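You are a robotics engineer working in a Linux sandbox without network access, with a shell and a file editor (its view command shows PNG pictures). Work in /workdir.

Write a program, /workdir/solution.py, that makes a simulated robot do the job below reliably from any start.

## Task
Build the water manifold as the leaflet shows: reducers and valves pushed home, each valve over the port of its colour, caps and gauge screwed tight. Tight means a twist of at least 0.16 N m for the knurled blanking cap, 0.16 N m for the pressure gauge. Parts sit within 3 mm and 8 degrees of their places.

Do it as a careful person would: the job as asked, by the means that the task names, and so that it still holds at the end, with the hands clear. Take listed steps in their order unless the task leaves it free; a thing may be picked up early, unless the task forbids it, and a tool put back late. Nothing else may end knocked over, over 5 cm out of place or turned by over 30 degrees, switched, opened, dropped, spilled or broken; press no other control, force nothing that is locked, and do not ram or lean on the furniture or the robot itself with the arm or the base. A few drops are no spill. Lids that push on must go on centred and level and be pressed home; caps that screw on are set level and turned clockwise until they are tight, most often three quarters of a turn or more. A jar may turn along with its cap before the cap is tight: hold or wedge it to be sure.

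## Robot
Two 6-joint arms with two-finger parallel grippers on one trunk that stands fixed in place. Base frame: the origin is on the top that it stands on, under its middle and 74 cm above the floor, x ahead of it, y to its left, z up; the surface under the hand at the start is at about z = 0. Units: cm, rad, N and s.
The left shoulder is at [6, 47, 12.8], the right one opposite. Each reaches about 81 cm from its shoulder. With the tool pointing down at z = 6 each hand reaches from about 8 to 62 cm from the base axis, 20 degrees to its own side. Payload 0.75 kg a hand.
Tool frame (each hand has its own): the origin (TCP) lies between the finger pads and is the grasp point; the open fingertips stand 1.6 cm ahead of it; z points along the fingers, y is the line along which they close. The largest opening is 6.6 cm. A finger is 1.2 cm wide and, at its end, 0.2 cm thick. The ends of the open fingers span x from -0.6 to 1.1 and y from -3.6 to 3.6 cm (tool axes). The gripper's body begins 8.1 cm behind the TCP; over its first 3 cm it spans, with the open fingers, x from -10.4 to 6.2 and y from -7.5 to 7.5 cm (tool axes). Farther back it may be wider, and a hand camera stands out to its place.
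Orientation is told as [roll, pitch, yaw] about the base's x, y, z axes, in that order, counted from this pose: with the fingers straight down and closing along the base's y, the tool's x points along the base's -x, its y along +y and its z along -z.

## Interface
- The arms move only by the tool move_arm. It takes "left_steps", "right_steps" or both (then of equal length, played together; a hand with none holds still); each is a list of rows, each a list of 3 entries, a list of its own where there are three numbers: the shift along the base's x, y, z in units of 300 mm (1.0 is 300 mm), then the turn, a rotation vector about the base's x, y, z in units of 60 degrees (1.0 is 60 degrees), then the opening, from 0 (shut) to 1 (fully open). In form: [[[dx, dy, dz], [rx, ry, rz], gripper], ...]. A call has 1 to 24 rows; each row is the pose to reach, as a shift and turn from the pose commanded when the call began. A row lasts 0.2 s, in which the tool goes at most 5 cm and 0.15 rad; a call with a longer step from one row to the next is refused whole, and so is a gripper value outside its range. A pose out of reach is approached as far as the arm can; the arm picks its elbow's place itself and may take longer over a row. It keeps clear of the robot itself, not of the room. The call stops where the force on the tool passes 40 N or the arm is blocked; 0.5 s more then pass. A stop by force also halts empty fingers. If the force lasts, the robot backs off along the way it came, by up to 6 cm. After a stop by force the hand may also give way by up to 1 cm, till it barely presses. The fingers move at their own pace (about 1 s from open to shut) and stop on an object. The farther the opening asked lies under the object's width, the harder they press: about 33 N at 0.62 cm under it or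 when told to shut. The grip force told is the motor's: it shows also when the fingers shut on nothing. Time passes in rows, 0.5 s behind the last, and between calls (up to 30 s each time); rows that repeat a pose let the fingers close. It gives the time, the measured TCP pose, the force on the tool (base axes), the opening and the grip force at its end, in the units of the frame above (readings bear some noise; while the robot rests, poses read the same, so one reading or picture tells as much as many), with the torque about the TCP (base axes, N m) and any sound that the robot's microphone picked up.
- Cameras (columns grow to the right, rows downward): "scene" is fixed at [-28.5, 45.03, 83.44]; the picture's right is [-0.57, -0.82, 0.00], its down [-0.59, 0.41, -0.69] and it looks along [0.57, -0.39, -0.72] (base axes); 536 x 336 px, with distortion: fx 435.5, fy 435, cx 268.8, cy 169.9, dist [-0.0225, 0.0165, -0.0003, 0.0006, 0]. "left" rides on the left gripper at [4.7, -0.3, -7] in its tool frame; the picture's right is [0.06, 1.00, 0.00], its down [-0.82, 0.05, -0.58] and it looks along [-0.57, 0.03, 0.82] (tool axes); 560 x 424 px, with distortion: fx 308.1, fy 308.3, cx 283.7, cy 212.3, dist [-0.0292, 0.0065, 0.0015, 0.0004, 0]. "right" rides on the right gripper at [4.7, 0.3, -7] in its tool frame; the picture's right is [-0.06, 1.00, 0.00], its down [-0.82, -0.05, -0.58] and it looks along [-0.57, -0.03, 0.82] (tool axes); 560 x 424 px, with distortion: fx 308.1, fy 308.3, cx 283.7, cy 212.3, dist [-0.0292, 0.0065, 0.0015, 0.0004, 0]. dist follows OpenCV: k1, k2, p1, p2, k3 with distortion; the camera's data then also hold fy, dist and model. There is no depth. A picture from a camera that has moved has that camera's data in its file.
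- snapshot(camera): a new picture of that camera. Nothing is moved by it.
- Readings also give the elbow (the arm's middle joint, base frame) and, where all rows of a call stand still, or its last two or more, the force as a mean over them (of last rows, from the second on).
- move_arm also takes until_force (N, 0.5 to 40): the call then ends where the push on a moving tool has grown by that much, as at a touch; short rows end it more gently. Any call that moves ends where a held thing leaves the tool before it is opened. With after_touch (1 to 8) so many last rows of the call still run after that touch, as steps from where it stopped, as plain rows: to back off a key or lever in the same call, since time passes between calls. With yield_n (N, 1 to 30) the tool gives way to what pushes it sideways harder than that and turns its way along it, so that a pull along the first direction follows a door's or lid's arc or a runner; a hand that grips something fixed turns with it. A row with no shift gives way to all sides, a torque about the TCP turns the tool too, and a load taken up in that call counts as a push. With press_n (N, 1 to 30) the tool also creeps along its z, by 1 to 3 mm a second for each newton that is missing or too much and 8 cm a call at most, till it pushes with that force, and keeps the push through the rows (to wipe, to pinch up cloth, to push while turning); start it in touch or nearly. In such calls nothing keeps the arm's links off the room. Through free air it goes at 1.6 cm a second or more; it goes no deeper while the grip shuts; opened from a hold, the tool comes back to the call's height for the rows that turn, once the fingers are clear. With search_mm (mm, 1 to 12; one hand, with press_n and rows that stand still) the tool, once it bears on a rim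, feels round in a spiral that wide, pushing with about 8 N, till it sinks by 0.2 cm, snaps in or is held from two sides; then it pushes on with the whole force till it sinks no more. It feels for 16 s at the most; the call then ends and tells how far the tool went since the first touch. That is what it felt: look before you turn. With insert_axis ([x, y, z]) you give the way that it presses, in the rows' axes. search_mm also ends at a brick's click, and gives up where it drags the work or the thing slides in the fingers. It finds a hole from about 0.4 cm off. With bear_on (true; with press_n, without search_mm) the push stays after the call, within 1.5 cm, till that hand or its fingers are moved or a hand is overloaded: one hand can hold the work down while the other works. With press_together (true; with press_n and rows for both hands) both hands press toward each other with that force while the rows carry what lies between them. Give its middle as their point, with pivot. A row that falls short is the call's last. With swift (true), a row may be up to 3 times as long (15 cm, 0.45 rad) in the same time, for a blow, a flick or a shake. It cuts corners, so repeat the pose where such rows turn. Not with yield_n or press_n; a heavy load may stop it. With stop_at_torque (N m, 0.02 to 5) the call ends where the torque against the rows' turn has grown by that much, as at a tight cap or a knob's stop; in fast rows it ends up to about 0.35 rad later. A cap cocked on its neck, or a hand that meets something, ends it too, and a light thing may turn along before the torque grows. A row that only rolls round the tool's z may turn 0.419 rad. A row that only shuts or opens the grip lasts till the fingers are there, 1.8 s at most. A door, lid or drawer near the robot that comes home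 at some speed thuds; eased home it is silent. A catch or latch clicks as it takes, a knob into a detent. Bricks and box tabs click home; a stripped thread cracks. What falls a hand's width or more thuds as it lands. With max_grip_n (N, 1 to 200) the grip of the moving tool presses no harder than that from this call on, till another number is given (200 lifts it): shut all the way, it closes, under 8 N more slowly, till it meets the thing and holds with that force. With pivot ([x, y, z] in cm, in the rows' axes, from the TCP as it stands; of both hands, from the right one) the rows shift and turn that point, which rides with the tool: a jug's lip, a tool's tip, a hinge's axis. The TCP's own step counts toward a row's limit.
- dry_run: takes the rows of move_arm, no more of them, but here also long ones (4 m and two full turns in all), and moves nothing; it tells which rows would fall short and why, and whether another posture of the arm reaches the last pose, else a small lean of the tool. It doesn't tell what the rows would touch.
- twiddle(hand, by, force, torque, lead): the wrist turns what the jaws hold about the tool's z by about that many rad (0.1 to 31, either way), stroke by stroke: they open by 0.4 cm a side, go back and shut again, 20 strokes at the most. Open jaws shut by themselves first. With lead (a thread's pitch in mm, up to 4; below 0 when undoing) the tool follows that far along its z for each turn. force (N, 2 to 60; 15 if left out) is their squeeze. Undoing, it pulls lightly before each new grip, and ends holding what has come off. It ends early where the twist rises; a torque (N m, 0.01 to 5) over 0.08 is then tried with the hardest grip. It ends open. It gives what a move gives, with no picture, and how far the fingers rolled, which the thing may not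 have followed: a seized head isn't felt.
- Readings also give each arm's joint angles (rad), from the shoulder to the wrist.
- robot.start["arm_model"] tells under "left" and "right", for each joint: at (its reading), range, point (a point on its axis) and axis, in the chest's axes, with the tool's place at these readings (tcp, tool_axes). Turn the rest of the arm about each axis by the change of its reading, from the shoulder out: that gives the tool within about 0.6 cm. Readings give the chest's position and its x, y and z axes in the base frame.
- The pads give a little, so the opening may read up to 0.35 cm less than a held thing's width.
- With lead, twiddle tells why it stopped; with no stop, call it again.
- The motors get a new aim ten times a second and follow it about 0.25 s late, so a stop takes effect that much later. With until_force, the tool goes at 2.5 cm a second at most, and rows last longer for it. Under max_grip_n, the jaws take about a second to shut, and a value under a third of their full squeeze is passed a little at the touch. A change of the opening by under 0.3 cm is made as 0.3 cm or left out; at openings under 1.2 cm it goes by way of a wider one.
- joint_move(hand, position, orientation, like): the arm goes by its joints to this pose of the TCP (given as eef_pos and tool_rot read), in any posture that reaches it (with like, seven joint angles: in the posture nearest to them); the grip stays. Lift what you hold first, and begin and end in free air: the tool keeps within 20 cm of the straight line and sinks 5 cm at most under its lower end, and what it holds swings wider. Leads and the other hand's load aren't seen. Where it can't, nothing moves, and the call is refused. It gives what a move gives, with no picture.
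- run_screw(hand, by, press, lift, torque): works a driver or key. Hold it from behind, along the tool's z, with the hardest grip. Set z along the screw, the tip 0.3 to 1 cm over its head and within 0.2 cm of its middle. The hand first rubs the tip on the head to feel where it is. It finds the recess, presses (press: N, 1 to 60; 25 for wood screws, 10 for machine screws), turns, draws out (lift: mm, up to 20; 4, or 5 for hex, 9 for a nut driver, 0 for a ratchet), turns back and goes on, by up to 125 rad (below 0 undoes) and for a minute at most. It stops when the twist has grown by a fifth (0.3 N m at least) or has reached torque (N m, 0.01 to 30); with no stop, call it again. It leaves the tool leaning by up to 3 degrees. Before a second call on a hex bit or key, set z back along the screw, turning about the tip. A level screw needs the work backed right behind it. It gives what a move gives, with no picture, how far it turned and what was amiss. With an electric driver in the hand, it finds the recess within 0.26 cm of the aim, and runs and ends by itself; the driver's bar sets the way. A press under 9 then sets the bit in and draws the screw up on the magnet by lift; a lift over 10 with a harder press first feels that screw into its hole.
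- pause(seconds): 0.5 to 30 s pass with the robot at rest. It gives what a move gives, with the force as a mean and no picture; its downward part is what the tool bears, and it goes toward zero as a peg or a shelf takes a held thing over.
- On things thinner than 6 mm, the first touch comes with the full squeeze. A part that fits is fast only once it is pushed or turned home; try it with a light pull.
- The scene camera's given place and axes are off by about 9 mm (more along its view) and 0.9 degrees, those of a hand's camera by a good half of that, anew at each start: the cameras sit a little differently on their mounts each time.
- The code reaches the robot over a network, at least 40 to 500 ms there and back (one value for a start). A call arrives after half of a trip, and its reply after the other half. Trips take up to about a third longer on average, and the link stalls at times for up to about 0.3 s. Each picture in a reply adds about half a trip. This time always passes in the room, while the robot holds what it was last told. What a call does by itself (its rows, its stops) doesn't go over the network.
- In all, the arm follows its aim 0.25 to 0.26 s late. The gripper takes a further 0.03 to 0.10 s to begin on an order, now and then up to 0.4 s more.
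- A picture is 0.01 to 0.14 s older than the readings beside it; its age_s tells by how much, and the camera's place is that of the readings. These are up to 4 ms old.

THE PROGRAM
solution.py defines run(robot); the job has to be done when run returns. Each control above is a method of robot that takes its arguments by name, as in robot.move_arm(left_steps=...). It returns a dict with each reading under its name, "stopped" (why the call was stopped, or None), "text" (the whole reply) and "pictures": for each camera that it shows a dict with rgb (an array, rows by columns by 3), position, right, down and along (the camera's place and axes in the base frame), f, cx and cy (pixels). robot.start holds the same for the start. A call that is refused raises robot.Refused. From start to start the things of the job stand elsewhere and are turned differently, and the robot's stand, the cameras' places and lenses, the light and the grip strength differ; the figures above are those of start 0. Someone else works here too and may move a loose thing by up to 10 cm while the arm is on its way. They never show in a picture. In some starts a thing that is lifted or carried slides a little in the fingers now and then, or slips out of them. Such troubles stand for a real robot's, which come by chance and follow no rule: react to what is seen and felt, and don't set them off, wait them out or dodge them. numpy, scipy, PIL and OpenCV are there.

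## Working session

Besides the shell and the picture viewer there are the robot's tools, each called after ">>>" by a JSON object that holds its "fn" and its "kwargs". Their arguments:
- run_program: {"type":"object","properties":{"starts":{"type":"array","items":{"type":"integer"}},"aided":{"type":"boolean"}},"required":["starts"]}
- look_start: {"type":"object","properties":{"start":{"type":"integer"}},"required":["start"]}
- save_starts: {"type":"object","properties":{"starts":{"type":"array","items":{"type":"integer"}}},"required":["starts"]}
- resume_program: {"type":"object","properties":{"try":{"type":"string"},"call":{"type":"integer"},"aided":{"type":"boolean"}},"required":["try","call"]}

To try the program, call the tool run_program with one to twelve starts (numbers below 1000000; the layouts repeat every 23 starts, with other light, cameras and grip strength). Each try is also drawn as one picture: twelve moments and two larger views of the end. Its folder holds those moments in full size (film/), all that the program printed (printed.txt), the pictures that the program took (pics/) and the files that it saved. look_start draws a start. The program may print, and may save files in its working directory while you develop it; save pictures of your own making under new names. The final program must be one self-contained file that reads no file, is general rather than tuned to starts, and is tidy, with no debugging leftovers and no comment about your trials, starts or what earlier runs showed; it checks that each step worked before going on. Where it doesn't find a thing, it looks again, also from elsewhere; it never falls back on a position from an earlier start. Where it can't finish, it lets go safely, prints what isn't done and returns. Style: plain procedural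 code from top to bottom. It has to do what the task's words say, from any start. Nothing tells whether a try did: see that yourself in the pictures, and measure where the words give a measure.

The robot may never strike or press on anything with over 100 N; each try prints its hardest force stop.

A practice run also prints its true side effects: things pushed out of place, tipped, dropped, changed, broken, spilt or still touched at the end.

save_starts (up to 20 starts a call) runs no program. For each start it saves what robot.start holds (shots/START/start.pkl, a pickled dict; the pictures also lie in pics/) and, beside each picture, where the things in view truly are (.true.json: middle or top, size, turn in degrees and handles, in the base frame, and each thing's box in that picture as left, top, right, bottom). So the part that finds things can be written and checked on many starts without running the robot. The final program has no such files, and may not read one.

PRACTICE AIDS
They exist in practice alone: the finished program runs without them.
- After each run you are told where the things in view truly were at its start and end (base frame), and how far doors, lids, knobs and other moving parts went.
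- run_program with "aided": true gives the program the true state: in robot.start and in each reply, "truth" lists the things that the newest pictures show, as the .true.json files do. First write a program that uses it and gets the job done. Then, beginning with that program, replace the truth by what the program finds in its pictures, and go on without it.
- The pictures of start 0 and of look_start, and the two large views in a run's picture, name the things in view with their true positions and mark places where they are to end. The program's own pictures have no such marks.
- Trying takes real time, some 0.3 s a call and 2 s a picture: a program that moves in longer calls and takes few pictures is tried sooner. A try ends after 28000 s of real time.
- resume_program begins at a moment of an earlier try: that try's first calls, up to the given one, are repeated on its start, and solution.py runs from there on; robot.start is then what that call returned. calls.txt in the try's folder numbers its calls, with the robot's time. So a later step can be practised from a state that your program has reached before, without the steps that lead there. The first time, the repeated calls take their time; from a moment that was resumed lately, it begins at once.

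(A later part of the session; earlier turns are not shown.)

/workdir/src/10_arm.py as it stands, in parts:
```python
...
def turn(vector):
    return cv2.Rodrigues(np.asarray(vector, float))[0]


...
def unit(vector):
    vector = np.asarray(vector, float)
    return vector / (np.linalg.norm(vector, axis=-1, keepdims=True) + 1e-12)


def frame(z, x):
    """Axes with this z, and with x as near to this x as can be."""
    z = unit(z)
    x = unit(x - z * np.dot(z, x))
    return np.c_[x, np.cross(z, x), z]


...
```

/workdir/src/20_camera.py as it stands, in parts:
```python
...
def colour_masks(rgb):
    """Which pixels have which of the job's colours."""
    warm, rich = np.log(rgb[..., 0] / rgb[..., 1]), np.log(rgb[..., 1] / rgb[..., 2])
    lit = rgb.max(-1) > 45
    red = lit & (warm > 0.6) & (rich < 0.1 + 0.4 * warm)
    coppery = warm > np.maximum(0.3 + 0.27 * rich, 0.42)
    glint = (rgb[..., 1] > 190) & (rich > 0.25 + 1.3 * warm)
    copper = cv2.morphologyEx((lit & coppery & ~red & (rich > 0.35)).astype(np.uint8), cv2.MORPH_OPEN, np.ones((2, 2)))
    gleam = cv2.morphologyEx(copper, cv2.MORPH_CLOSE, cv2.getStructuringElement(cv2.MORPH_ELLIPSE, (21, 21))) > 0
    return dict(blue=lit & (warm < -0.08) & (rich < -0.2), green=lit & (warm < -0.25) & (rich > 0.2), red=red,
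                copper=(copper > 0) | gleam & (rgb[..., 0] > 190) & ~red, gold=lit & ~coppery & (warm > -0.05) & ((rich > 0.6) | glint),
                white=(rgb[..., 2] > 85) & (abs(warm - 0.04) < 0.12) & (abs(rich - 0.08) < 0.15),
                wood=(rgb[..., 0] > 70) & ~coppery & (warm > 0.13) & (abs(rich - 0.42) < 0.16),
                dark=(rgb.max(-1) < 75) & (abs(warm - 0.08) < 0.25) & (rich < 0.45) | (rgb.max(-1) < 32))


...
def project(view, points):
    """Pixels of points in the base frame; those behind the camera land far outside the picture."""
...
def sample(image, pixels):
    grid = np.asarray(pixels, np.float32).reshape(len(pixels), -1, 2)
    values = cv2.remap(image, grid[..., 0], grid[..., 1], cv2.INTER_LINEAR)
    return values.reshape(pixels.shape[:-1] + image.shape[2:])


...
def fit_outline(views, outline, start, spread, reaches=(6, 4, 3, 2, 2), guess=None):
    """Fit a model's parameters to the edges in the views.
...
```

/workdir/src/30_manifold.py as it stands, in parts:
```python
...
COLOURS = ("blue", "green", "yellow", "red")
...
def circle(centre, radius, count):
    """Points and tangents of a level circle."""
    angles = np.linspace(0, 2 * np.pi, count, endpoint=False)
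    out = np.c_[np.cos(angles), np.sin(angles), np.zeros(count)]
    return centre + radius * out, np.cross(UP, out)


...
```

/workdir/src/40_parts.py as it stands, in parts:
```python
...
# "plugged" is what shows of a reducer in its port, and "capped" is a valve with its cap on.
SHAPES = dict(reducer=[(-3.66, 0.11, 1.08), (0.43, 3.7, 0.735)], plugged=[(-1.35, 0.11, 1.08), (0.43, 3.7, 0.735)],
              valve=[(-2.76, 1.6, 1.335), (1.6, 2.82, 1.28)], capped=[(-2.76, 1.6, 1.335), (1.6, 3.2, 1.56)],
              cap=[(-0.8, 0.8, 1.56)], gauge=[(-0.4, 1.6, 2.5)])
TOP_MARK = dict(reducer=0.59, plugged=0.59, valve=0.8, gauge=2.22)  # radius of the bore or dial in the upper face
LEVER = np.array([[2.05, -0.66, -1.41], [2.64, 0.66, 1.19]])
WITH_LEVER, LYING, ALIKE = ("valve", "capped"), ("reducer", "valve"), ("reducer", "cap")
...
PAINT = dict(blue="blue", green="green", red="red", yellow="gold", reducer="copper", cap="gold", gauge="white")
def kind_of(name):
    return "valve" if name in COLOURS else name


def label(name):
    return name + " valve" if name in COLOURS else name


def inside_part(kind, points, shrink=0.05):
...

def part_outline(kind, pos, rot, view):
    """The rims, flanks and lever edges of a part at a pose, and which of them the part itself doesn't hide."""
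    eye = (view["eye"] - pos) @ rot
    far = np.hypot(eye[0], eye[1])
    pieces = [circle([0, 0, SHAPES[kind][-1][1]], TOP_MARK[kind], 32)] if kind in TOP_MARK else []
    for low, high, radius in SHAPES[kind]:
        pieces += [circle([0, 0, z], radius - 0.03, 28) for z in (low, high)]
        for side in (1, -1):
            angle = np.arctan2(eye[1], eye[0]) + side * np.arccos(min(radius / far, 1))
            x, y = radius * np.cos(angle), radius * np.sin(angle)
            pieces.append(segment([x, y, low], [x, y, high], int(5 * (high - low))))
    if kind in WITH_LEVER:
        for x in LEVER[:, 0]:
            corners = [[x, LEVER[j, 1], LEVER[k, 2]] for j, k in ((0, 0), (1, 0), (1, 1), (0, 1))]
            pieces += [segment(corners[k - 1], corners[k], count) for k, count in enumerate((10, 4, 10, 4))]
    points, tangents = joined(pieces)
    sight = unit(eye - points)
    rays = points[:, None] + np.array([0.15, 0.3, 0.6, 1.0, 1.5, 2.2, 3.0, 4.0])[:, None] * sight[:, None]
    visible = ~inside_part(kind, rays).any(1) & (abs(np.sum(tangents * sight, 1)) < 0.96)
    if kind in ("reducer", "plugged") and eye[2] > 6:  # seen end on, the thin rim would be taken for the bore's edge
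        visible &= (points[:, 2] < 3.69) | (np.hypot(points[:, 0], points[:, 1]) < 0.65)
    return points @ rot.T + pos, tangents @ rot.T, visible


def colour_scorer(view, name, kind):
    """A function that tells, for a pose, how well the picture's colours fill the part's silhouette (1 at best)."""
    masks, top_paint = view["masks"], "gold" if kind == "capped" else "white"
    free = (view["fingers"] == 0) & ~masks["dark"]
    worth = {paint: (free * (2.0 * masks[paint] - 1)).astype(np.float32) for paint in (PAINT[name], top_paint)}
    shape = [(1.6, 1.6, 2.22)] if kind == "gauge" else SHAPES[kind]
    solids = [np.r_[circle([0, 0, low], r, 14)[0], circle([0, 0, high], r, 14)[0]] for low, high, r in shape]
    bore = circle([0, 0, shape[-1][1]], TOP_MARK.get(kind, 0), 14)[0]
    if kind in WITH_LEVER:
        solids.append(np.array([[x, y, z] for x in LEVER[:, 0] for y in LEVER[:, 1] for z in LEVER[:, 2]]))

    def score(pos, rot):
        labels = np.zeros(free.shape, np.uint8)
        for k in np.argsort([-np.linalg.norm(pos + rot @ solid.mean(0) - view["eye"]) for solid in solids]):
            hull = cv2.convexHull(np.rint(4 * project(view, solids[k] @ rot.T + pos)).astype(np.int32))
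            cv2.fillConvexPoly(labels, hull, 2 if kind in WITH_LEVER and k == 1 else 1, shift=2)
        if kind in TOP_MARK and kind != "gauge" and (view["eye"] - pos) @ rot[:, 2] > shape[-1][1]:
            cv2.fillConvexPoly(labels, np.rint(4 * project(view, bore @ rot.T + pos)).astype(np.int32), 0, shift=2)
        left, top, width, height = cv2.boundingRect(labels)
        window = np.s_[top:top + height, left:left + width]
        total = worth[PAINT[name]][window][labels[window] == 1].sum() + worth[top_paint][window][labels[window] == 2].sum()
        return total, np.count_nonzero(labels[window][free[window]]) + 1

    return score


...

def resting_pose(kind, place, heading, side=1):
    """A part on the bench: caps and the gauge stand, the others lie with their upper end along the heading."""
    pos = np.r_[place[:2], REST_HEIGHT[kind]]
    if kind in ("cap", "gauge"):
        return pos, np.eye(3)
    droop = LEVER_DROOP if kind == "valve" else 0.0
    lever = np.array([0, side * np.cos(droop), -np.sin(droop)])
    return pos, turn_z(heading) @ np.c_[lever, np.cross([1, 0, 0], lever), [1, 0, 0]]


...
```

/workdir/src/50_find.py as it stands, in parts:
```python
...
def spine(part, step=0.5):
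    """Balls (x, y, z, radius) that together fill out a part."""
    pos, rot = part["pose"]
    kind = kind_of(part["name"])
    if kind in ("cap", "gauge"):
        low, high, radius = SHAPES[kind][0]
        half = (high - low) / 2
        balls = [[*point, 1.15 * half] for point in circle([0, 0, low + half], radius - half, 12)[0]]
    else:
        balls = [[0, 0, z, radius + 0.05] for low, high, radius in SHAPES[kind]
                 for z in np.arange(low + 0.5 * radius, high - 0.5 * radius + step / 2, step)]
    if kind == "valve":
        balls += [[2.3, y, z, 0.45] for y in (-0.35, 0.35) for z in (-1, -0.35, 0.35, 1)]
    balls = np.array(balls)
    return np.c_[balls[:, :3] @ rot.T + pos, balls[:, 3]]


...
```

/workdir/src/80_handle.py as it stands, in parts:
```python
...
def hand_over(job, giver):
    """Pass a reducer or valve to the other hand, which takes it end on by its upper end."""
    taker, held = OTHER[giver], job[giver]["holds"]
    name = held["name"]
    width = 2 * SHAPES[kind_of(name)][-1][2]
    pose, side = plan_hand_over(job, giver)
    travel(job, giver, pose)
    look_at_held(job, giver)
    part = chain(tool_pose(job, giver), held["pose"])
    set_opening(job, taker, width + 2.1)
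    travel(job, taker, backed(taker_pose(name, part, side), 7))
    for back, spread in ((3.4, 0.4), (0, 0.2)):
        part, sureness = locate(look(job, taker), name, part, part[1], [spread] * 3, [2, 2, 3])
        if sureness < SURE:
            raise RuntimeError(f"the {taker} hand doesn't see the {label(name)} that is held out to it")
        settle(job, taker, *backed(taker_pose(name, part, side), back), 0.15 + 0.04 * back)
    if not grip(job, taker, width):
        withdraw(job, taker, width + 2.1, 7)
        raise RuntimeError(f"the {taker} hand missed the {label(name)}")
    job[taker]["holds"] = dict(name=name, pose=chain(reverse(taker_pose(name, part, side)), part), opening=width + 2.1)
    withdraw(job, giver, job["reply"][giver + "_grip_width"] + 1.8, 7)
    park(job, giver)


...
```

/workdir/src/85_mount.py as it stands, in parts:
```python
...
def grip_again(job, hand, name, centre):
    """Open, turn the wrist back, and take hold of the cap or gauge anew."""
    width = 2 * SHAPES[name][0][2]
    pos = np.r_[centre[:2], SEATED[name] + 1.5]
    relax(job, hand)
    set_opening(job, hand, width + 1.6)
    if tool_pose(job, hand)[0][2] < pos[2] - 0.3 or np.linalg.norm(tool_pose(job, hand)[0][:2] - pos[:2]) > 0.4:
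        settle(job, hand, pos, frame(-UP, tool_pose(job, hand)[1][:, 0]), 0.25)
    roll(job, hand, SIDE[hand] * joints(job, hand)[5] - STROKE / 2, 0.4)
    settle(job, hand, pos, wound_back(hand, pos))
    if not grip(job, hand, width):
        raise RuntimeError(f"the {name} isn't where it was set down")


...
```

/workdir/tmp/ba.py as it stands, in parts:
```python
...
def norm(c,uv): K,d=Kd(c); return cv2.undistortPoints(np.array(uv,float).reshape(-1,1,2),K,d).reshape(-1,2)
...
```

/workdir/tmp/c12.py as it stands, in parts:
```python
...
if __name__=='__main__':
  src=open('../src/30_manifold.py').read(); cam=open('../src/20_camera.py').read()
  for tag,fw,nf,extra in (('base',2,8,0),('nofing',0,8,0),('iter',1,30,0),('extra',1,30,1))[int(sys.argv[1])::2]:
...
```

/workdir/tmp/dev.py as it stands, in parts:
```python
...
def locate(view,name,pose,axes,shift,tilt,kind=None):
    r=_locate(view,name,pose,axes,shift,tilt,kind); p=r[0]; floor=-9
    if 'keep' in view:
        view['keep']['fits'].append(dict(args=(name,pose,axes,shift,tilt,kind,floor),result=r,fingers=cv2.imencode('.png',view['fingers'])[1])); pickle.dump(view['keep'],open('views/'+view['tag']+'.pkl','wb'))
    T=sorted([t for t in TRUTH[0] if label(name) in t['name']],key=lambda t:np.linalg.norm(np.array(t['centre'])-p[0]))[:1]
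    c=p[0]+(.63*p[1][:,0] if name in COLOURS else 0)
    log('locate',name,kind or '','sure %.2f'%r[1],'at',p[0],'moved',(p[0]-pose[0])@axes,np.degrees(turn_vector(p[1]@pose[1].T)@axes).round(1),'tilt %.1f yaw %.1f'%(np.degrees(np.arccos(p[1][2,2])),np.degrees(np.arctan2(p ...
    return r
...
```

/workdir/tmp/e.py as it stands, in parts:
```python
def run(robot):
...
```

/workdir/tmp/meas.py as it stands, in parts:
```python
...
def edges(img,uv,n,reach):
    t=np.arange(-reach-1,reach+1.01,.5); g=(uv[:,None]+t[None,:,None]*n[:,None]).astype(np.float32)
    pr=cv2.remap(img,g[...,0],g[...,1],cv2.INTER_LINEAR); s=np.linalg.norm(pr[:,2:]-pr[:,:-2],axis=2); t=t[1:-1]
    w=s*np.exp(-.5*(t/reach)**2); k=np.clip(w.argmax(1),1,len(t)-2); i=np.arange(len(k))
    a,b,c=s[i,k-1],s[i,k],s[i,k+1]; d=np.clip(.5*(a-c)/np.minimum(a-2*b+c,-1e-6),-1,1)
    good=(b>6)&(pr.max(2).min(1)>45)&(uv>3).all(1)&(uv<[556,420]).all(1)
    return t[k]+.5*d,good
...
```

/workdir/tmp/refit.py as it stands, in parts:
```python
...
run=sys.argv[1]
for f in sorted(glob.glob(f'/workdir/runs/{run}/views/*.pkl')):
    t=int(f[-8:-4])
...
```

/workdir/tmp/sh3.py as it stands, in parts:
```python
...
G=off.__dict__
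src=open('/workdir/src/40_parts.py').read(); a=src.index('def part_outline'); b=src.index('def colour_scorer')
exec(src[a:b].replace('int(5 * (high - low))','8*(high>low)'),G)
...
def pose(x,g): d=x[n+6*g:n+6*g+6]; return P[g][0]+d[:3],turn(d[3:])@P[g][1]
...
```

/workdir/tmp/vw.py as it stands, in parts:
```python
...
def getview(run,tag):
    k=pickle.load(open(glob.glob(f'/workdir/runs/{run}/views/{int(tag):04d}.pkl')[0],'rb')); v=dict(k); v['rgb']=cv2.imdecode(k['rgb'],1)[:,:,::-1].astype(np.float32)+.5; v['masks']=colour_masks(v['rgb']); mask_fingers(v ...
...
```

View /workdir/tmp/a.png

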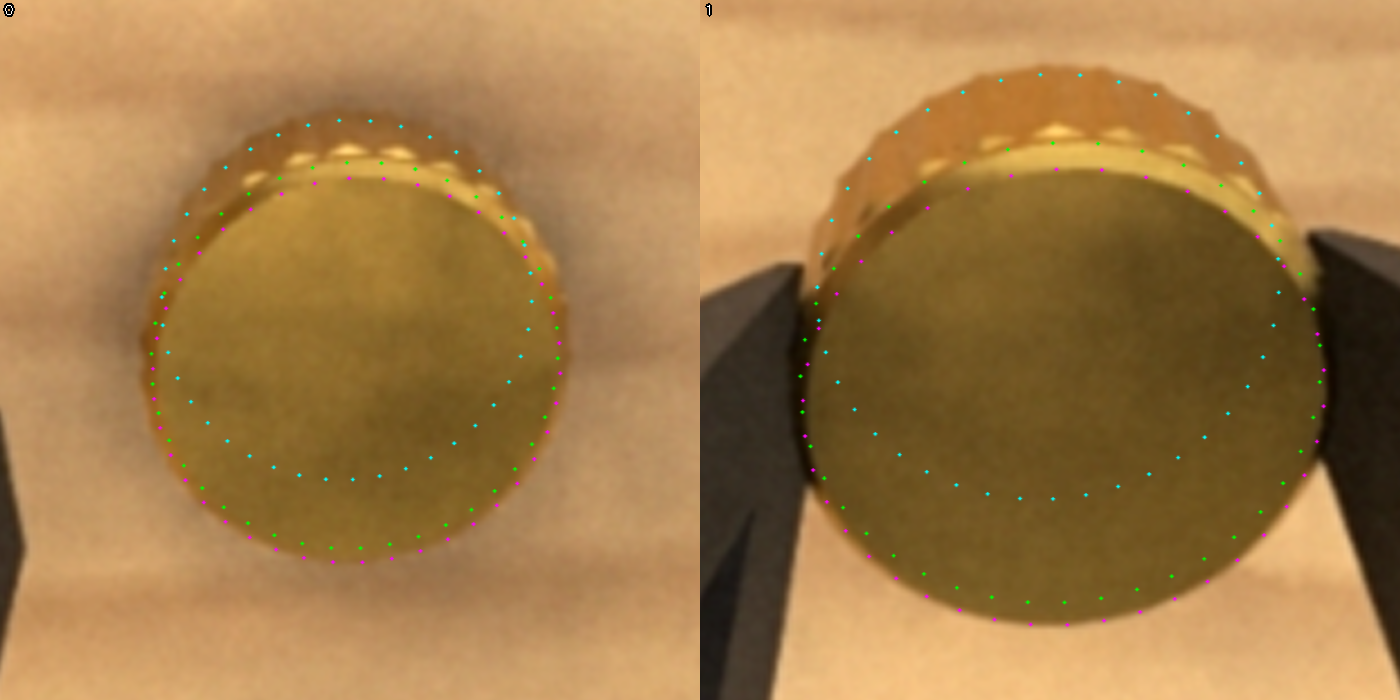

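```bash
cd /workdir && cp src/40_parts.py tmp/40_old.txt && python - <<'EOF'
p='src/40_parts.py'; s=open(p).read()
a=s.index('SHAPES = dict('); b=s.index('TOP_MARK =')
s=s[:a]+'''SHAPES = dict(reducer=[(-3.66, 0.11, 1.08), (0.43, 3.7, 0.735)], plugged=[(-1.35, 0.11, 1.08), (0.43, 3.7, 0.735)],
              valve=[(-2.76, 1.6, 1.335), (1.6, 2.82, 1.28)], cap=[(-0.8, 0.55, 1.7), (0.55, 0.8, 1.585)],
              capped=[(-2.76, 1.6, 1.335), (1.6, 2.95, 1.7), (2.95, 3.2, 1.585)], gauge=[(-0.5, 1.6, 2.5)])
TOP_WIDTH = dict(reducer=1.5, valve=2.6, cap=3.2, gauge=5.0)  # what the fingers span on a part's upper end
'''+s[b:]
a=s.index('def colour_scorer'); b=s.index('def resting_pose')
s=s[:a]+'''def colour_share(view, name, kind, pos, rot):
    """The share of a part's silhouette that has the part's colours in the picture."""
    shape = [(1.6, 1.6, 2.22)] if kind == "gauge" else SHAPES[kind]
    solids = [(np.r_[circle([0, 0, low], radius, 14)[0], circle([0, 0, high], radius, 14)[0]], 1 + (kind in WITH_LEVER and k > 0))
              for k, (low, high, radius) in enumerate(shape)]
    if kind in WITH_LEVER:
        solids.append((np.array(list(itertools.product(*LEVER.T))), 1))
    labels = np.zeros(view["fingers"].shape, np.uint8)
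    for corners, paint in sorted(solids, key=lambda solid: -np.linalg.norm(pos + rot @ solid[0].mean(0) - view["eye"])):
        cv2.fillConvexPoly(labels, cv2.convexHull(np.rint(project(view, corners @ rot.T + pos)).astype(np.int32)), int(paint))
    labels[(view["fingers"] > 0) | view["masks"]["dark"]] = 0
    right = np.where(labels == 1, view["masks"][PAINT[name]], view["masks"]["gold" if kind == "capped" else "white"])
    return np.count_nonzero(right[labels > 0]) / (np.count_nonzero(labels) + 1)


def edge_scorer(view, points, tangents, blur):
    """A function that tells, for many small moves of an outline (shifts and turns), how well each lies on edges."""
    smooth = cv2.GaussianBlur(np.sqrt(view["rgb"]), (0, 0), blur)
    gx, gy = (cv2.Sobel(smooth, -1, dx, 1 - dx) * blur / 8 for dx in (1, 0))
    slopes = np.dstack([np.sum(a * b, 2) for a, b in ((gx, gx), (gx, gy), (gy, gy))])
    slopes[view["fingers"] > 0] = 0.01, 0, 0.01
    nx, ny = (unit(project(view, points + 0.01 * tangents) - project(view, points))[:, ::-1] * [1, -1]).T

    def score(centre, shifts, turns):
        moved = (points - centre) @ Rotation.from_rotvec(turns).as_matrix().transpose(0, 2, 1) + (centre + shifts)[:, None]
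        strength = np.sum(sample(slopes, project(view, moved)) * np.c_[nx * nx, 2 * nx * ny, ny * ny], 2)
        return np.mean(strength / (strength + 0.08), 1)

    return score


def locate(view, name, pose, axes, shift, tilt, kind=None):
    """A part's pose in a view, from a guess that is off by about so many cm and degrees on the given axes.

    Also returns how sure it is, from 0 to 1: the share of the outline that meets an edge, if the colours agree.
    """
    def moved(values):
        return pose[0] + axes @ values[:3], turn(axes @ values[3:]) @ pose[1]

    def outline(values, view):
        return part_outline(kind, *moved(values), view)

    kind, spread, draws = kind or kind_of(name), np.r_[shift, np.radians(tilt)], np.random.default_rng(0)
    points, tangents, visible = outline(np.zeros(6), view)
    tries = 1.3 * spread * draws.standard_normal((3000, 6))
    for blur in (3.0, 2.0, 1.3):
        score = edge_scorer(view, points[visible], tangents[visible], blur)
        merits = score(pose[0], tries[:, :3] @ axes.T, tries[:, 3:] @ axes.T) - 0.002 * np.sum((tries / spread) ** 2, 1)
        best = tries[np.argsort(-merits)[:40]]
        tries = np.r_[best, np.repeat(best, 40, 0) + 0.08 * blur * spread * draws.standard_normal((1600, 6))]
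    fits = []
    for guess in (best[0], best[-1], np.zeros(6)):
        values, share, met = fit_outline([view], outline, np.zeros(6), spread, (4, 3, 2, 2), guess)
        if met > 15 and colour_share(view, name, kind, *moved(values)) > 0.35:
            fits.append((met, moved(values), share))
    return max(fits, key=lambda fit: fit[0])[1:] if fits else (pose, 0.0)


'''+s[b:]
open(p,'w').write(s)
import re
p='src/80_handle.py'; s=open(p).read()
s=s.replace("width = 2 * SHAPES[kind_of(name)][-1][2]","width = TOP_WIDTH[kind_of(name)]"); open(p,'w').write(s)
p='src/85_mount.py'; s=open(p).read()
s=s.replace("2 * SHAPES[name][0][2]","TOP_WIDTH[name]"); open(p,'w').write(s)
p='src/50_find.py'; s=open(p).read()
s=s.replace('''        low, high, radius = SHAPES[kind][0]
        half =''','''        low, high, radius = SHAPES[kind][0][0], SHAPES[kind][-1][1], TOP_WIDTH[kind] / 2
        half ='''); open(p,'w').write(s)
EOF
cd tmp; cat > lt.py <<'EOF'
from vw import *
import off
G=off.__dict__; OLD=dict(G); src=open('40_old.txt').read(); exec(src[src.index('def colour_scorer'):src.index('def resting_pose')],OLD)
rng=np.random.default_rng(0); run=sys.argv[1]; N=4; tot=np.zeros(2); tt=np.zeros(2)
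for f in sorted(glob.glob(f'/workdir/runs/{run}/views/*.pkl')):
    t=int(f[-8:-4]); v=getview(run,t)
    if run[:3]=='032' and t<161: continue
    for ft in v['fits']:
        a=list(ft['args'][:6]); v['fingers']=cv2.imdecode(ft['fingers'],0)
        if a[0]=='reducer' and ft['args'][6]>0: a[3:6]=[.25,.25,.08],[.5,.5,4],'plugged'
        p,s=locate(v,*a); name=a[0]; out=[]
        T=sorted([x for x in v['truth'] if label(name) in x['name']],key=lambda x:np.linalg.norm(np.array(x['centre'])-p[0]))[:1]; c=p[0]+(.63*p[1][:,0] if name in COLOURS else 0)
        for k in range(N):
            d=rng.standard_normal(6); d*=3.6/np.linalg.norm(d); d*=np.r_[a[3],np.radians(a[4])]; b=list(a); b[1]=(p[0]+a[2]@d[:3],turn(a[2]@d[3:])@p[1]); o=[]
            for i,L in enumerate((locate,OLD['locate'])):
                t0=time.time(); r=L(v,*b); tt[i]+=time.time()-t0; e=np.linalg.norm(r[0][0]-p[0]); o.append('%.2f'%e); tot[i]+=e>.2
            out.append('/'.join(o))
        print(t,name,a[5] or '','sure %.2f col %.2f'%(s,colour_share(v,name,a[5] or kind_of(name),*p)),'tilt %.1f'%np.degrees(np.arccos(p[1][2,2])),*['err %s'%(c-x['centre']) for x in T],*out)
print(tot,tt)
EOF
python lt.py 032_start11 > l1.txt & python lt.py 027_start11 > l2.txt; wait; cat l1.txt l2.txt
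```

```text
163 reducer  sure 0.90 col 0.81 tilt 2.1 err [-0.39  0.27  0.25] 0.01/0.01 1.22/0.00 0.01/0.19 0.63/0.01
175 reducer plugged sure 0.78 col 0.71 tilt 0.6 err [-0.4   0.27  0.21] 0.01/0.02 0.06/0.07 0.14/0.15 0.10/0.43
181 green  sure 0.82 col 0.91 tilt 90.2 err [-0.28  0.3  -0.03] 0.01/0.01 0.00/0.00 0.03/0.04 0.01/0.01
184 green  sure 0.75 col 0.91 tilt 90.4 err [-0.28  0.28 -0.02] 0.03/0.03 0.01/0.01 0.02/0.02 0.01/0.01
193 green  sure 0.75 col 0.88 tilt 91.5 err [-0.3   0.27  0.02] 0.00/0.02 0.00/0.01 0.00/0.00 0.01/0.01
197 green  sure 0.75 col 0.93 tilt 44.8 err [-0.29  0.21 -0.  ] 0.01/0.01 0.01/0.01 0.00/0.00 0.04/0.02
200 green  sure 0.75 col 0.76 tilt 43.0 err [-0.05  0.08 -0.28] 0.08/0.07 0.03/0.03 0.05/0.04 0.04/0.03
202 green  sure 0.80 col 0.81 tilt 43.0 err [-0.08  0.05 -0.27] 0.09/0.07 0.07/0.05 0.02/0.01 0.04/0.03
212 green  sure 0.76 col 0.70 tilt 1.2 err [-0.08  0.06 -0.14] 0.00/0.26 0.01/0.01 0.00/0.30 0.00/0.01
212 reducer plugged sure 0.66 col 0.53 tilt 1.1 err [-0.41  0.22  0.25] 0.04/0.06 0.44/0.07 0.08/0.04 0.03/0.04
225 green  sure 0.79 col 0.79 tilt 1.3 err [-0.13  0.18 -0.09] 0.04/0.05 0.05/0.06 0.02/0.01 0.05/0.05
229 cap  sure 0.76 col 0.95 tilt 0.0 err [-0.33  0.25 -0.04] 0.06/0.07 0.06/0.06 0.09/0.09 0.12/0.12
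232 cap  sure 0.76 col 0.97 tilt 0.0 err [-0.28  0.25  0.04] 0.02/0.02 0.00/0.00 0.02/0.01 0.01/0.02
237 cap  sure 0.69 col 0.98 tilt 1.9 err [-0.29  0.3   0.02] 0.02/0.01 0.44/0.03 0.03/0.03 0.02/0.02
239 cap  sure 0.67 col 0.97 tilt 3.6 err [-0.28  0.35 -0.05] 0.02/0.02 0.02/0.04 0.03/0.10 0.06/0.08
239 green  sure 0.76 col 0.68 tilt 2.2 err [-0.27  0.31 -0.06] 0.06/0.02 0.08/0.08 0.12/0.11 0.15/0.12
[4. 3.] [65.72 45.61]
81 gauge  sure 0.70 col 0.96 tilt 0.6 err [-0.32  0.32  0.09] 0.00/0.33 0.00/0.24 0.00/0.00 0.00/0.15
136 reducer  sure 0.90 col 0.97 tilt 90.0 err [-0.42  0.2  -0.02] 0.05/0.06 0.03/0.02 0.01/0.01 0.01/0.01
139 reducer  sure 0.73 col 0.99 tilt 90.0 err [-0.41  0.12 -0.07] 0.01/0.01 0.01/0.01 0.02/0.02 0.01/0.01
145 reducer  sure 0.72 col 0.95 tilt 89.3 err [-0.38  0.19 -0.04] 0.01/0.01 0.01/0.04 0.00/0.00 0.01/0.01
148 reducer  sure 0.78 col 0.92 tilt 44.9 err [-0.16  0.08  0.06] 0.02/0.03 0.02/0.01 0.01/0.04 0.02/0.03
152 reducer  sure 0.81 col 0.72 tilt 45.9 err [-0.34 -0.33  0.49] 0.05/0.04 0.35/0.09 0.04/0.03 0.00/0.00
154 reducer  sure 0.87 col 0.79 tilt 45.8 err [-0.39  0.09  0.08] 0.04/0.05 0.03/0.03 0.01/0.02 0.01/0.01
163 reducer  sure 0.89 col 0.80 tilt 2.3 err [-0.45  0.34  0.23] 0.92/0.03 0.01/0.00 0.37/0.02 0.02/0.04
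181 reducer plugged sure 0.78 col 0.69 tilt 0.8 err [-0.36  0.23  0.15] 0.12/0.13 0.11/0.10 0.12/0.12 0.08/0.31
183 reducer plugged sure 0.82 col 0.71 tilt 0.6 err [-0.35  0.24  0.11] 0.06/0.07 0.02/0.02 0.05/0.06 0.07/0.08
188 green  sure 0.82 col 0.91 tilt 90.2 err [-0.29  0.29 -0.02] 0.01/0.01 0.01/0.01 0.02/0.02 0.02/0.02
191 green  sure 0.68 col 0.91 tilt 90.4 err [-0.28  0.3  -0.02] 0.01/0.01 0.01/0.01 0.02/0.02 0.03/0.03
196 green  sure 0.75 col 0.89 tilt 91.5 err [-0.21  0.23  0.04] 0.00/0.00 0.00/0.00 0.00/0.00 0.00/0.00
200 green  sure 0.76 col 0.91 tilt 45.0 err [-0.25  0.33 -0.  ] 0.00/0.00 0.00/0.16 0.00/0.00 0.00/0.00
203 green  sure 0.74 col 0.75 tilt 43.5 err [-0.1   0.04 -0.26] 0.01/0.01 0.06/0.02 0.04/0.02 0.14/0.08
205 green  sure 0.75 col 0.81 tilt 43.7 err [-0.08  0.07 -0.3 ] 0.01/0.01 0.04/0.00 0.06/0.06 0.02/0.00
213 green  sure 0.80 col 0.75 tilt 2.2 err [-0.13  0.1  -0.17] 0.01/0.01 0.01/0.01 0.00/0.00 0.01/0.01
213 reducer plugged sure 0.58 col 0.48 tilt 1.2 err [-0.3   0.17  0.04] 0.08/0.08 0.09/0.08 0.18/0.17 0.20/0.18
215 green  sure 0.75 col 0.73 tilt 2.7 err [-0.03  0.11 -0.1 ] 0.00/0.32 0.00/0.00 0.00/0.01 0.00/0.10
215 reducer plugged sure 0.51 col 0.38 tilt 0.7 err [-1.2   0.06 -0.1 ] 0.08/0.58 0.18/0.58 0.24/1.06 0.15/1.07
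217 green  sure 0.79 col 0.73 tilt 1.6 err [-0.05  0.09 -0.16] 0.01/0.32 0.01/0.29 0.00/0.01 0.02/0.34
217 reducer plugged sure 0.61 col 0.48 tilt 1.4 err [-0.34  0.15 -0.02] 0.05/0.43 0.09/0.09 0.12/0.11 0.11/0.11
[ 4. 12.] [85.78 60.51]
```

```bash
cd /workdir && python - <<'EOF'
p='src/40_parts.py'; s=open(p).read()
s=s.replace("reducer=0.59, plugged=0.59","reducer=0.605, plugged=0.605")
s=s.replace('''def part_outline(''','''def unhidden(kind, points, eye):
    """Which points on a part the part itself doesn't hide from an eye, all in the part's frame."""
    rays = points[:, None] + np.array([0.15, 0.3, 0.6, 1.0, 1.5, 2.2, 3.0, 4.0])[:, None] * unit(eye - points)[:, None]
    return ~inside_part(kind, rays).any(1)


def part_outline(''')
s=s.replace('''    sight = unit(eye - points)
    rays = points[:, None] + np.array([0.15, 0.3, 0.6, 1.0, 1.5, 2.2, 3.0, 4.0])[:, None] * sight[:, None]
    visible = ~inside_part(kind, rays).any(1) & (abs(np.sum(tangents * sight, 1)) < 0.96)
''','''    visible = unhidden(kind, points, eye) & (abs(np.sum(tangents * unit(eye - points), 1)) < 0.96)
''')
a=s.index('def colour_share'); b=s.index('def resting_pose')
s=s[:a]+'''def part_patches(name, kind, eye):
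    """Points spread over what an eye sees of a part, in the part's frame, as a list of (paint, points)."""
    top, radius = SHAPES[kind][-1][1:]
    mark = TOP_MARK.get(kind, 0.0)
    paints = [PAINT[name]] + 2 * [dict(valve="white", capped="gold").get(kind, PAINT[name])]
    patches = [(paint, np.concatenate([circle([0, 0, z], r, 14)[0] for z in np.arange(low + 0.15, high, 0.6)]))
               for paint, (low, high, r) in zip(paints, SHAPES[kind]) if kind != "gauge"]
    if radius - mark > 0.4:
        patches.append((paints[-1], circle([0, 0, top], radius - 0.25, 14)[0]))
    if mark:
        patches.append(("white" if kind == "gauge" else "bore", circle([0, 0, top], 0.8 * mark, 14)[0]))
    if kind in WITH_LEVER:
        patches.append((PAINT[name], np.array([[LEVER[1, 0], y, z] for y in (-0.45, 0.45) for z in (-1.2, -0.5, 0.3, 1)])))
    return [(paint, points[unhidden(kind, points, eye)]) for paint, points in patches]


def pose_scorer(view, name, kind, pose, blur):
    """A function that tells, for many small moves of a part, how well its edges and its colours suit a view."""
    points, tangents, visible = part_outline(kind, *pose, view)
    points, tangents = points[visible], tangents[visible]
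    nx, ny = (unit(project(view, points + 0.01 * tangents) - project(view, points))[:, ::-1] * [1, -1]).T
    smooth = cv2.GaussianBlur(np.sqrt(view["rgb"]), (0, 0), blur)
    gx, gy = (cv2.Sobel(smooth, -1, dx, 1 - dx) * blur / 8 for dx in (1, 0))
    slopes = np.dstack([np.sum(a * b, 2) for a, b in ((gx, gx), (gx, gy), (gy, gy))])
    slopes[view["fingers"] > 0] = 0.03, 0, 0.03
    patches = [(np.where(view["fingers"] > 0, 0.5, np.maximum(view["masks"][paint], 0.4 * view["masks"]["dark"])).astype(np.float32),
                spots @ pose[1].T) for paint, spots in part_patches(name, kind, (view["eye"] - pose[0]) @ pose[1]) if len(spots)]

    def score(shifts, turns):
        spins, places = Rotation.from_rotvec(turns).as_matrix().transpose(0, 2, 1), (pose[0] + shifts)[:, None]
        across = np.sum(sample(slopes, project(view, (points - pose[0]) @ spins + places)) * np.c_[nx * nx, 2 * nx * ny, ny * ny], 2)
        colours = np.hstack([sample(mask, project(view, spots @ spins + places)) for mask, spots in patches])
        return np.mean(across / (across + 0.08), 1), colours.mean(1)

    return score


def locate(view, name, pose, axes, shift, tilt, kind=None):
    """A part's pose in a view, from a guess that is off by about so many cm and degrees on the given axes.

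    Also returns how sure it is, from 0 to 1: the share of the outline that meets an edge, if the colours agree.
    """
    def moved(values):
        return pose[0] + axes @ values[:3], turn(axes @ values[3:]) @ pose[1]

    def rated(tries):
        edges, colours = score(tries[:, :3] @ axes.T, tries[:, 3:] @ axes.T)
        return edges + 0.6 * colours - 0.003 * np.sum((tries / spread) ** 2, 1), colours

    kind, spread, draws = kind or kind_of(name), np.r_[shift, np.radians(tilt)], np.random.default_rng(0)
    score, tries = pose_scorer(view, name, kind, pose, 3.0), 1.3 * spread * draws.standard_normal((2500, 6))
    best = tries[np.argsort(-rated(tries)[0])[:24]]
    for blur in (2.5, 1.8, 1.3):
        score = pose_scorer(view, name, kind, pose, blur)
        tries = best[:, None] + 0.12 * blur * spread * np.r_[np.zeros((1, 6)), draws.standard_normal((49, 6))]
        best = tries[np.arange(len(best)), rated(tries.reshape(-1, 6))[0].reshape(len(best), -1).argmax(1)]
    fits = [(-9.0, pose, 0.0)]
    for guess in [*best[np.argsort(-rated(best)[0])[[0, 2]]], np.zeros(6)]:
        values, share, met = fit_outline([view], lambda x, view: part_outline(kind, *moved(x), view), np.zeros(6), spread,
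                                         (4, 3, 2, 2), guess)
        merit, colours = np.ravel(rated(values[None]))
        if met > 15 and colours > 0.4:
            fits.append((share + merit, moved(values), share))
    return max(fits, key=lambda fit: fit[0])[1:]


'''+s[b:]
open(p,'w').write(s)
p='src/20_camera.py'; s=open(p).read()
s=s.replace('''                dark=(rgb''','''                bore=(rgb.max(-1) < 105) & (abs(warm - 0.08) < 0.25) & (rich < 0.35) | (rgb.max(-1) < 32),
                dark=(rgb''')
open(p,'w').write(s)
p='tmp/lt.py'; s=open(p).read()
s=s.replace("colour_share(v,name,a[5] or kind_of(name),*p)","pose_scorer(v,name,a[5] or kind_of(name),p,1.3)(np.zeros((1,3)),np.zeros((1,3)))[1][0]").replace("enumerate((locate,OLD['locate']))","enumerate((locate,))").replace("N=4","N=6").replace("[.25,.25,.08],[.5,.5,4],'plugged'","[.25,.25,.04],[.5,.5,4],'plugged'")
open(p,'w').write(s)
EOF
cd tmp; python lt.py 032_start11 > l1.txt & python lt.py 027_start11 > l2.txt; wait; cat l1.txt l2.txt
```

```text
163 reducer  sure 0.95 col 0.59 tilt 2.3 err [-0.39  0.27  0.23] 0.05 0.00 0.01 0.03 0.01 0.03
175 reducer plugged sure 0.79 col 0.63 tilt 0.8 err [-0.38  0.27  0.15] 0.12 0.08 0.03 0.11 0.19 0.04
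181 green  sure 0.80 col 0.65 tilt 90.2 err [-0.28  0.3  -0.03] 0.03 0.01 0.00 0.02 0.04 0.02
184 green  sure 0.75 col 0.63 tilt 90.4 err [-0.28  0.28 -0.02] 0.00 0.02 0.01 0.00 0.01 0.01
193 green  sure 0.73 col 0.59 tilt 91.5 err [-0.3   0.27  0.02] 0.00 0.00 0.00 0.00 0.00 0.01
197 green  sure 0.75 col 0.73 tilt 44.8 err [-0.29  0.21 -0.  ] 0.04 0.01 0.00 0.00 0.01 0.00
200 green  sure 0.75 col 0.55 tilt 42.9 err [-0.04  0.07 -0.29] 0.04 0.01 0.06 0.06 0.00 0.03
202 green  sure 0.79 col 0.64 tilt 43.1 err [-0.08  0.06 -0.27] 0.03 0.04 0.05 0.04 0.06 0.06
212 green  sure 0.77 col 0.58 tilt 1.2 err [-0.08  0.06 -0.14] 0.01 0.25 0.00 0.00 0.00 0.30
212 reducer plugged sure 0.65 col 0.55 tilt 0.9 err [-0.42  0.22  0.25] 0.11 0.09 0.17 0.01 0.14 0.06
225 green  sure 0.79 col 0.64 tilt 1.3 err [-0.12  0.18 -0.09] 0.01 0.07 0.07 0.06 0.06 0.06
229 cap  sure 0.76 col 0.68 tilt 0.0 err [-0.33  0.24 -0.02] 0.02 0.08 0.04 0.06 0.01 0.01
232 cap  sure 0.77 col 0.74 tilt 0.0 err [-0.28  0.25  0.04] 0.00 0.02 0.01 0.05 0.01 0.05
237 cap  sure 0.69 col 0.76 tilt 2.0 err [-0.29  0.31  0.02] 0.02 0.66 0.02 0.00 0.03 0.77
239 cap  sure 0.70 col 0.79 tilt 0.8 err [-0.26  0.36 -0.07] 0.03 0.03 0.01 0.00 0.05 0.02
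239 green  sure 0.73 col 0.55 tilt 2.2 err [-0.28  0.31 -0.04] 0.12 0.12 0.08 0.11 0.29 0.04
[5. 0.] [107.39   0.  ]
81 gauge  sure 0.70 col 1.00 tilt 0.6 err [-0.32  0.32  0.09] 0.00 0.00 0.00 0.00 0.00 0.00
136 reducer  sure 0.88 col 0.74 tilt 90.0 err [-0.42  0.2  -0.02] 0.01 0.01 0.01 0.00 0.05 0.00
139 reducer  sure 0.77 col 0.78 tilt 90.0 err [-0.41  0.12 -0.07] 0.02 0.02 0.01 0.04 0.07 0.01
145 reducer  sure 0.72 col 0.66 tilt 89.3 err [-0.38  0.19 -0.04] 0.00 0.01 0.04 0.05 0.00 0.71
148 reducer  sure 0.78 col 0.62 tilt 44.9 err [-0.16  0.08  0.06] 0.01 0.01 0.01 0.02 0.00 0.02
152 reducer  sure 0.72 col 0.56 tilt 46.4 err [-0.39 -0.47  0.64] 0.73 0.21 0.22 0.25 0.72 0.25
154 reducer  sure 0.81 col 0.54 tilt 45.8 err [-0.42 -0.15  0.31] 0.53 0.45 0.69 0.54 0.04 0.47
163 reducer  sure 0.92 col 0.59 tilt 2.1 err [-0.43  0.35  0.18] 0.04 0.78 0.04 0.05 0.03 0.02
181 reducer plugged sure 0.74 col 0.66 tilt 1.0 err [-0.3   0.25 -0.04] 0.08 0.05 0.07 0.06 0.12 0.10
183 reducer plugged sure 0.78 col 0.70 tilt 1.0 err [-0.31  0.26 -0.04] 0.07 0.09 0.10 0.03 0.03 0.02
188 green  sure 0.83 col 0.64 tilt 90.2 err [-0.29  0.29 -0.02] 0.01 0.05 0.04 0.04 0.05 0.02
191 green  sure 0.68 col 0.65 tilt 90.4 err [-0.28  0.3  -0.02] 0.02 0.00 0.01 0.01 0.02 0.02
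196 green  sure 0.74 col 0.68 tilt 91.5 err [-0.21  0.23  0.04] 0.00 0.00 0.00 0.00 0.00 0.00
200 green  sure 0.75 col 0.75 tilt 45.0 err [-0.25  0.33 -0.01] 0.00 0.02 0.00 0.00 0.00 0.00
203 green  sure 0.74 col 0.54 tilt 43.5 err [-0.09  0.04 -0.27] 0.01 0.04 0.02 0.07 0.01 0.11
205 green  sure 0.75 col 0.63 tilt 43.8 err [-0.1   0.08 -0.28] 0.09 0.06 0.04 0.04 0.07 0.08
213 green  sure 0.80 col 0.61 tilt 2.2 err [-0.13  0.1  -0.17] 0.01 0.02 0.01 0.01 0.01 0.01
213 reducer plugged sure 0.57 col 0.58 tilt 1.1 err [-0.28  0.16 -0.06] 0.04 0.17 0.04 0.17 0.11 0.02
215 green  sure 0.76 col 0.59 tilt 2.7 err [-0.03  0.11 -0.1 ] 0.00 0.00 0.00 0.01 0.01 0.00
215 reducer plugged sure 0.67 col 0.57 tilt 1.7 err [-0.23  0.16 -0.09] 0.12 0.06 0.38 0.86 0.12 0.06
217 green  sure 0.78 col 0.59 tilt 1.6 err [-0.05  0.09 -0.16] 0.00 0.02 0.00 0.01 0.01 0.00
217 reducer plugged sure 0.58 col 0.58 tilt 1.3 err [-0.33  0.14 -0.08] 0.09 0.16 0.07 0.05 0.05 0.08
[15.  0.] [148.23   0.  ]
```

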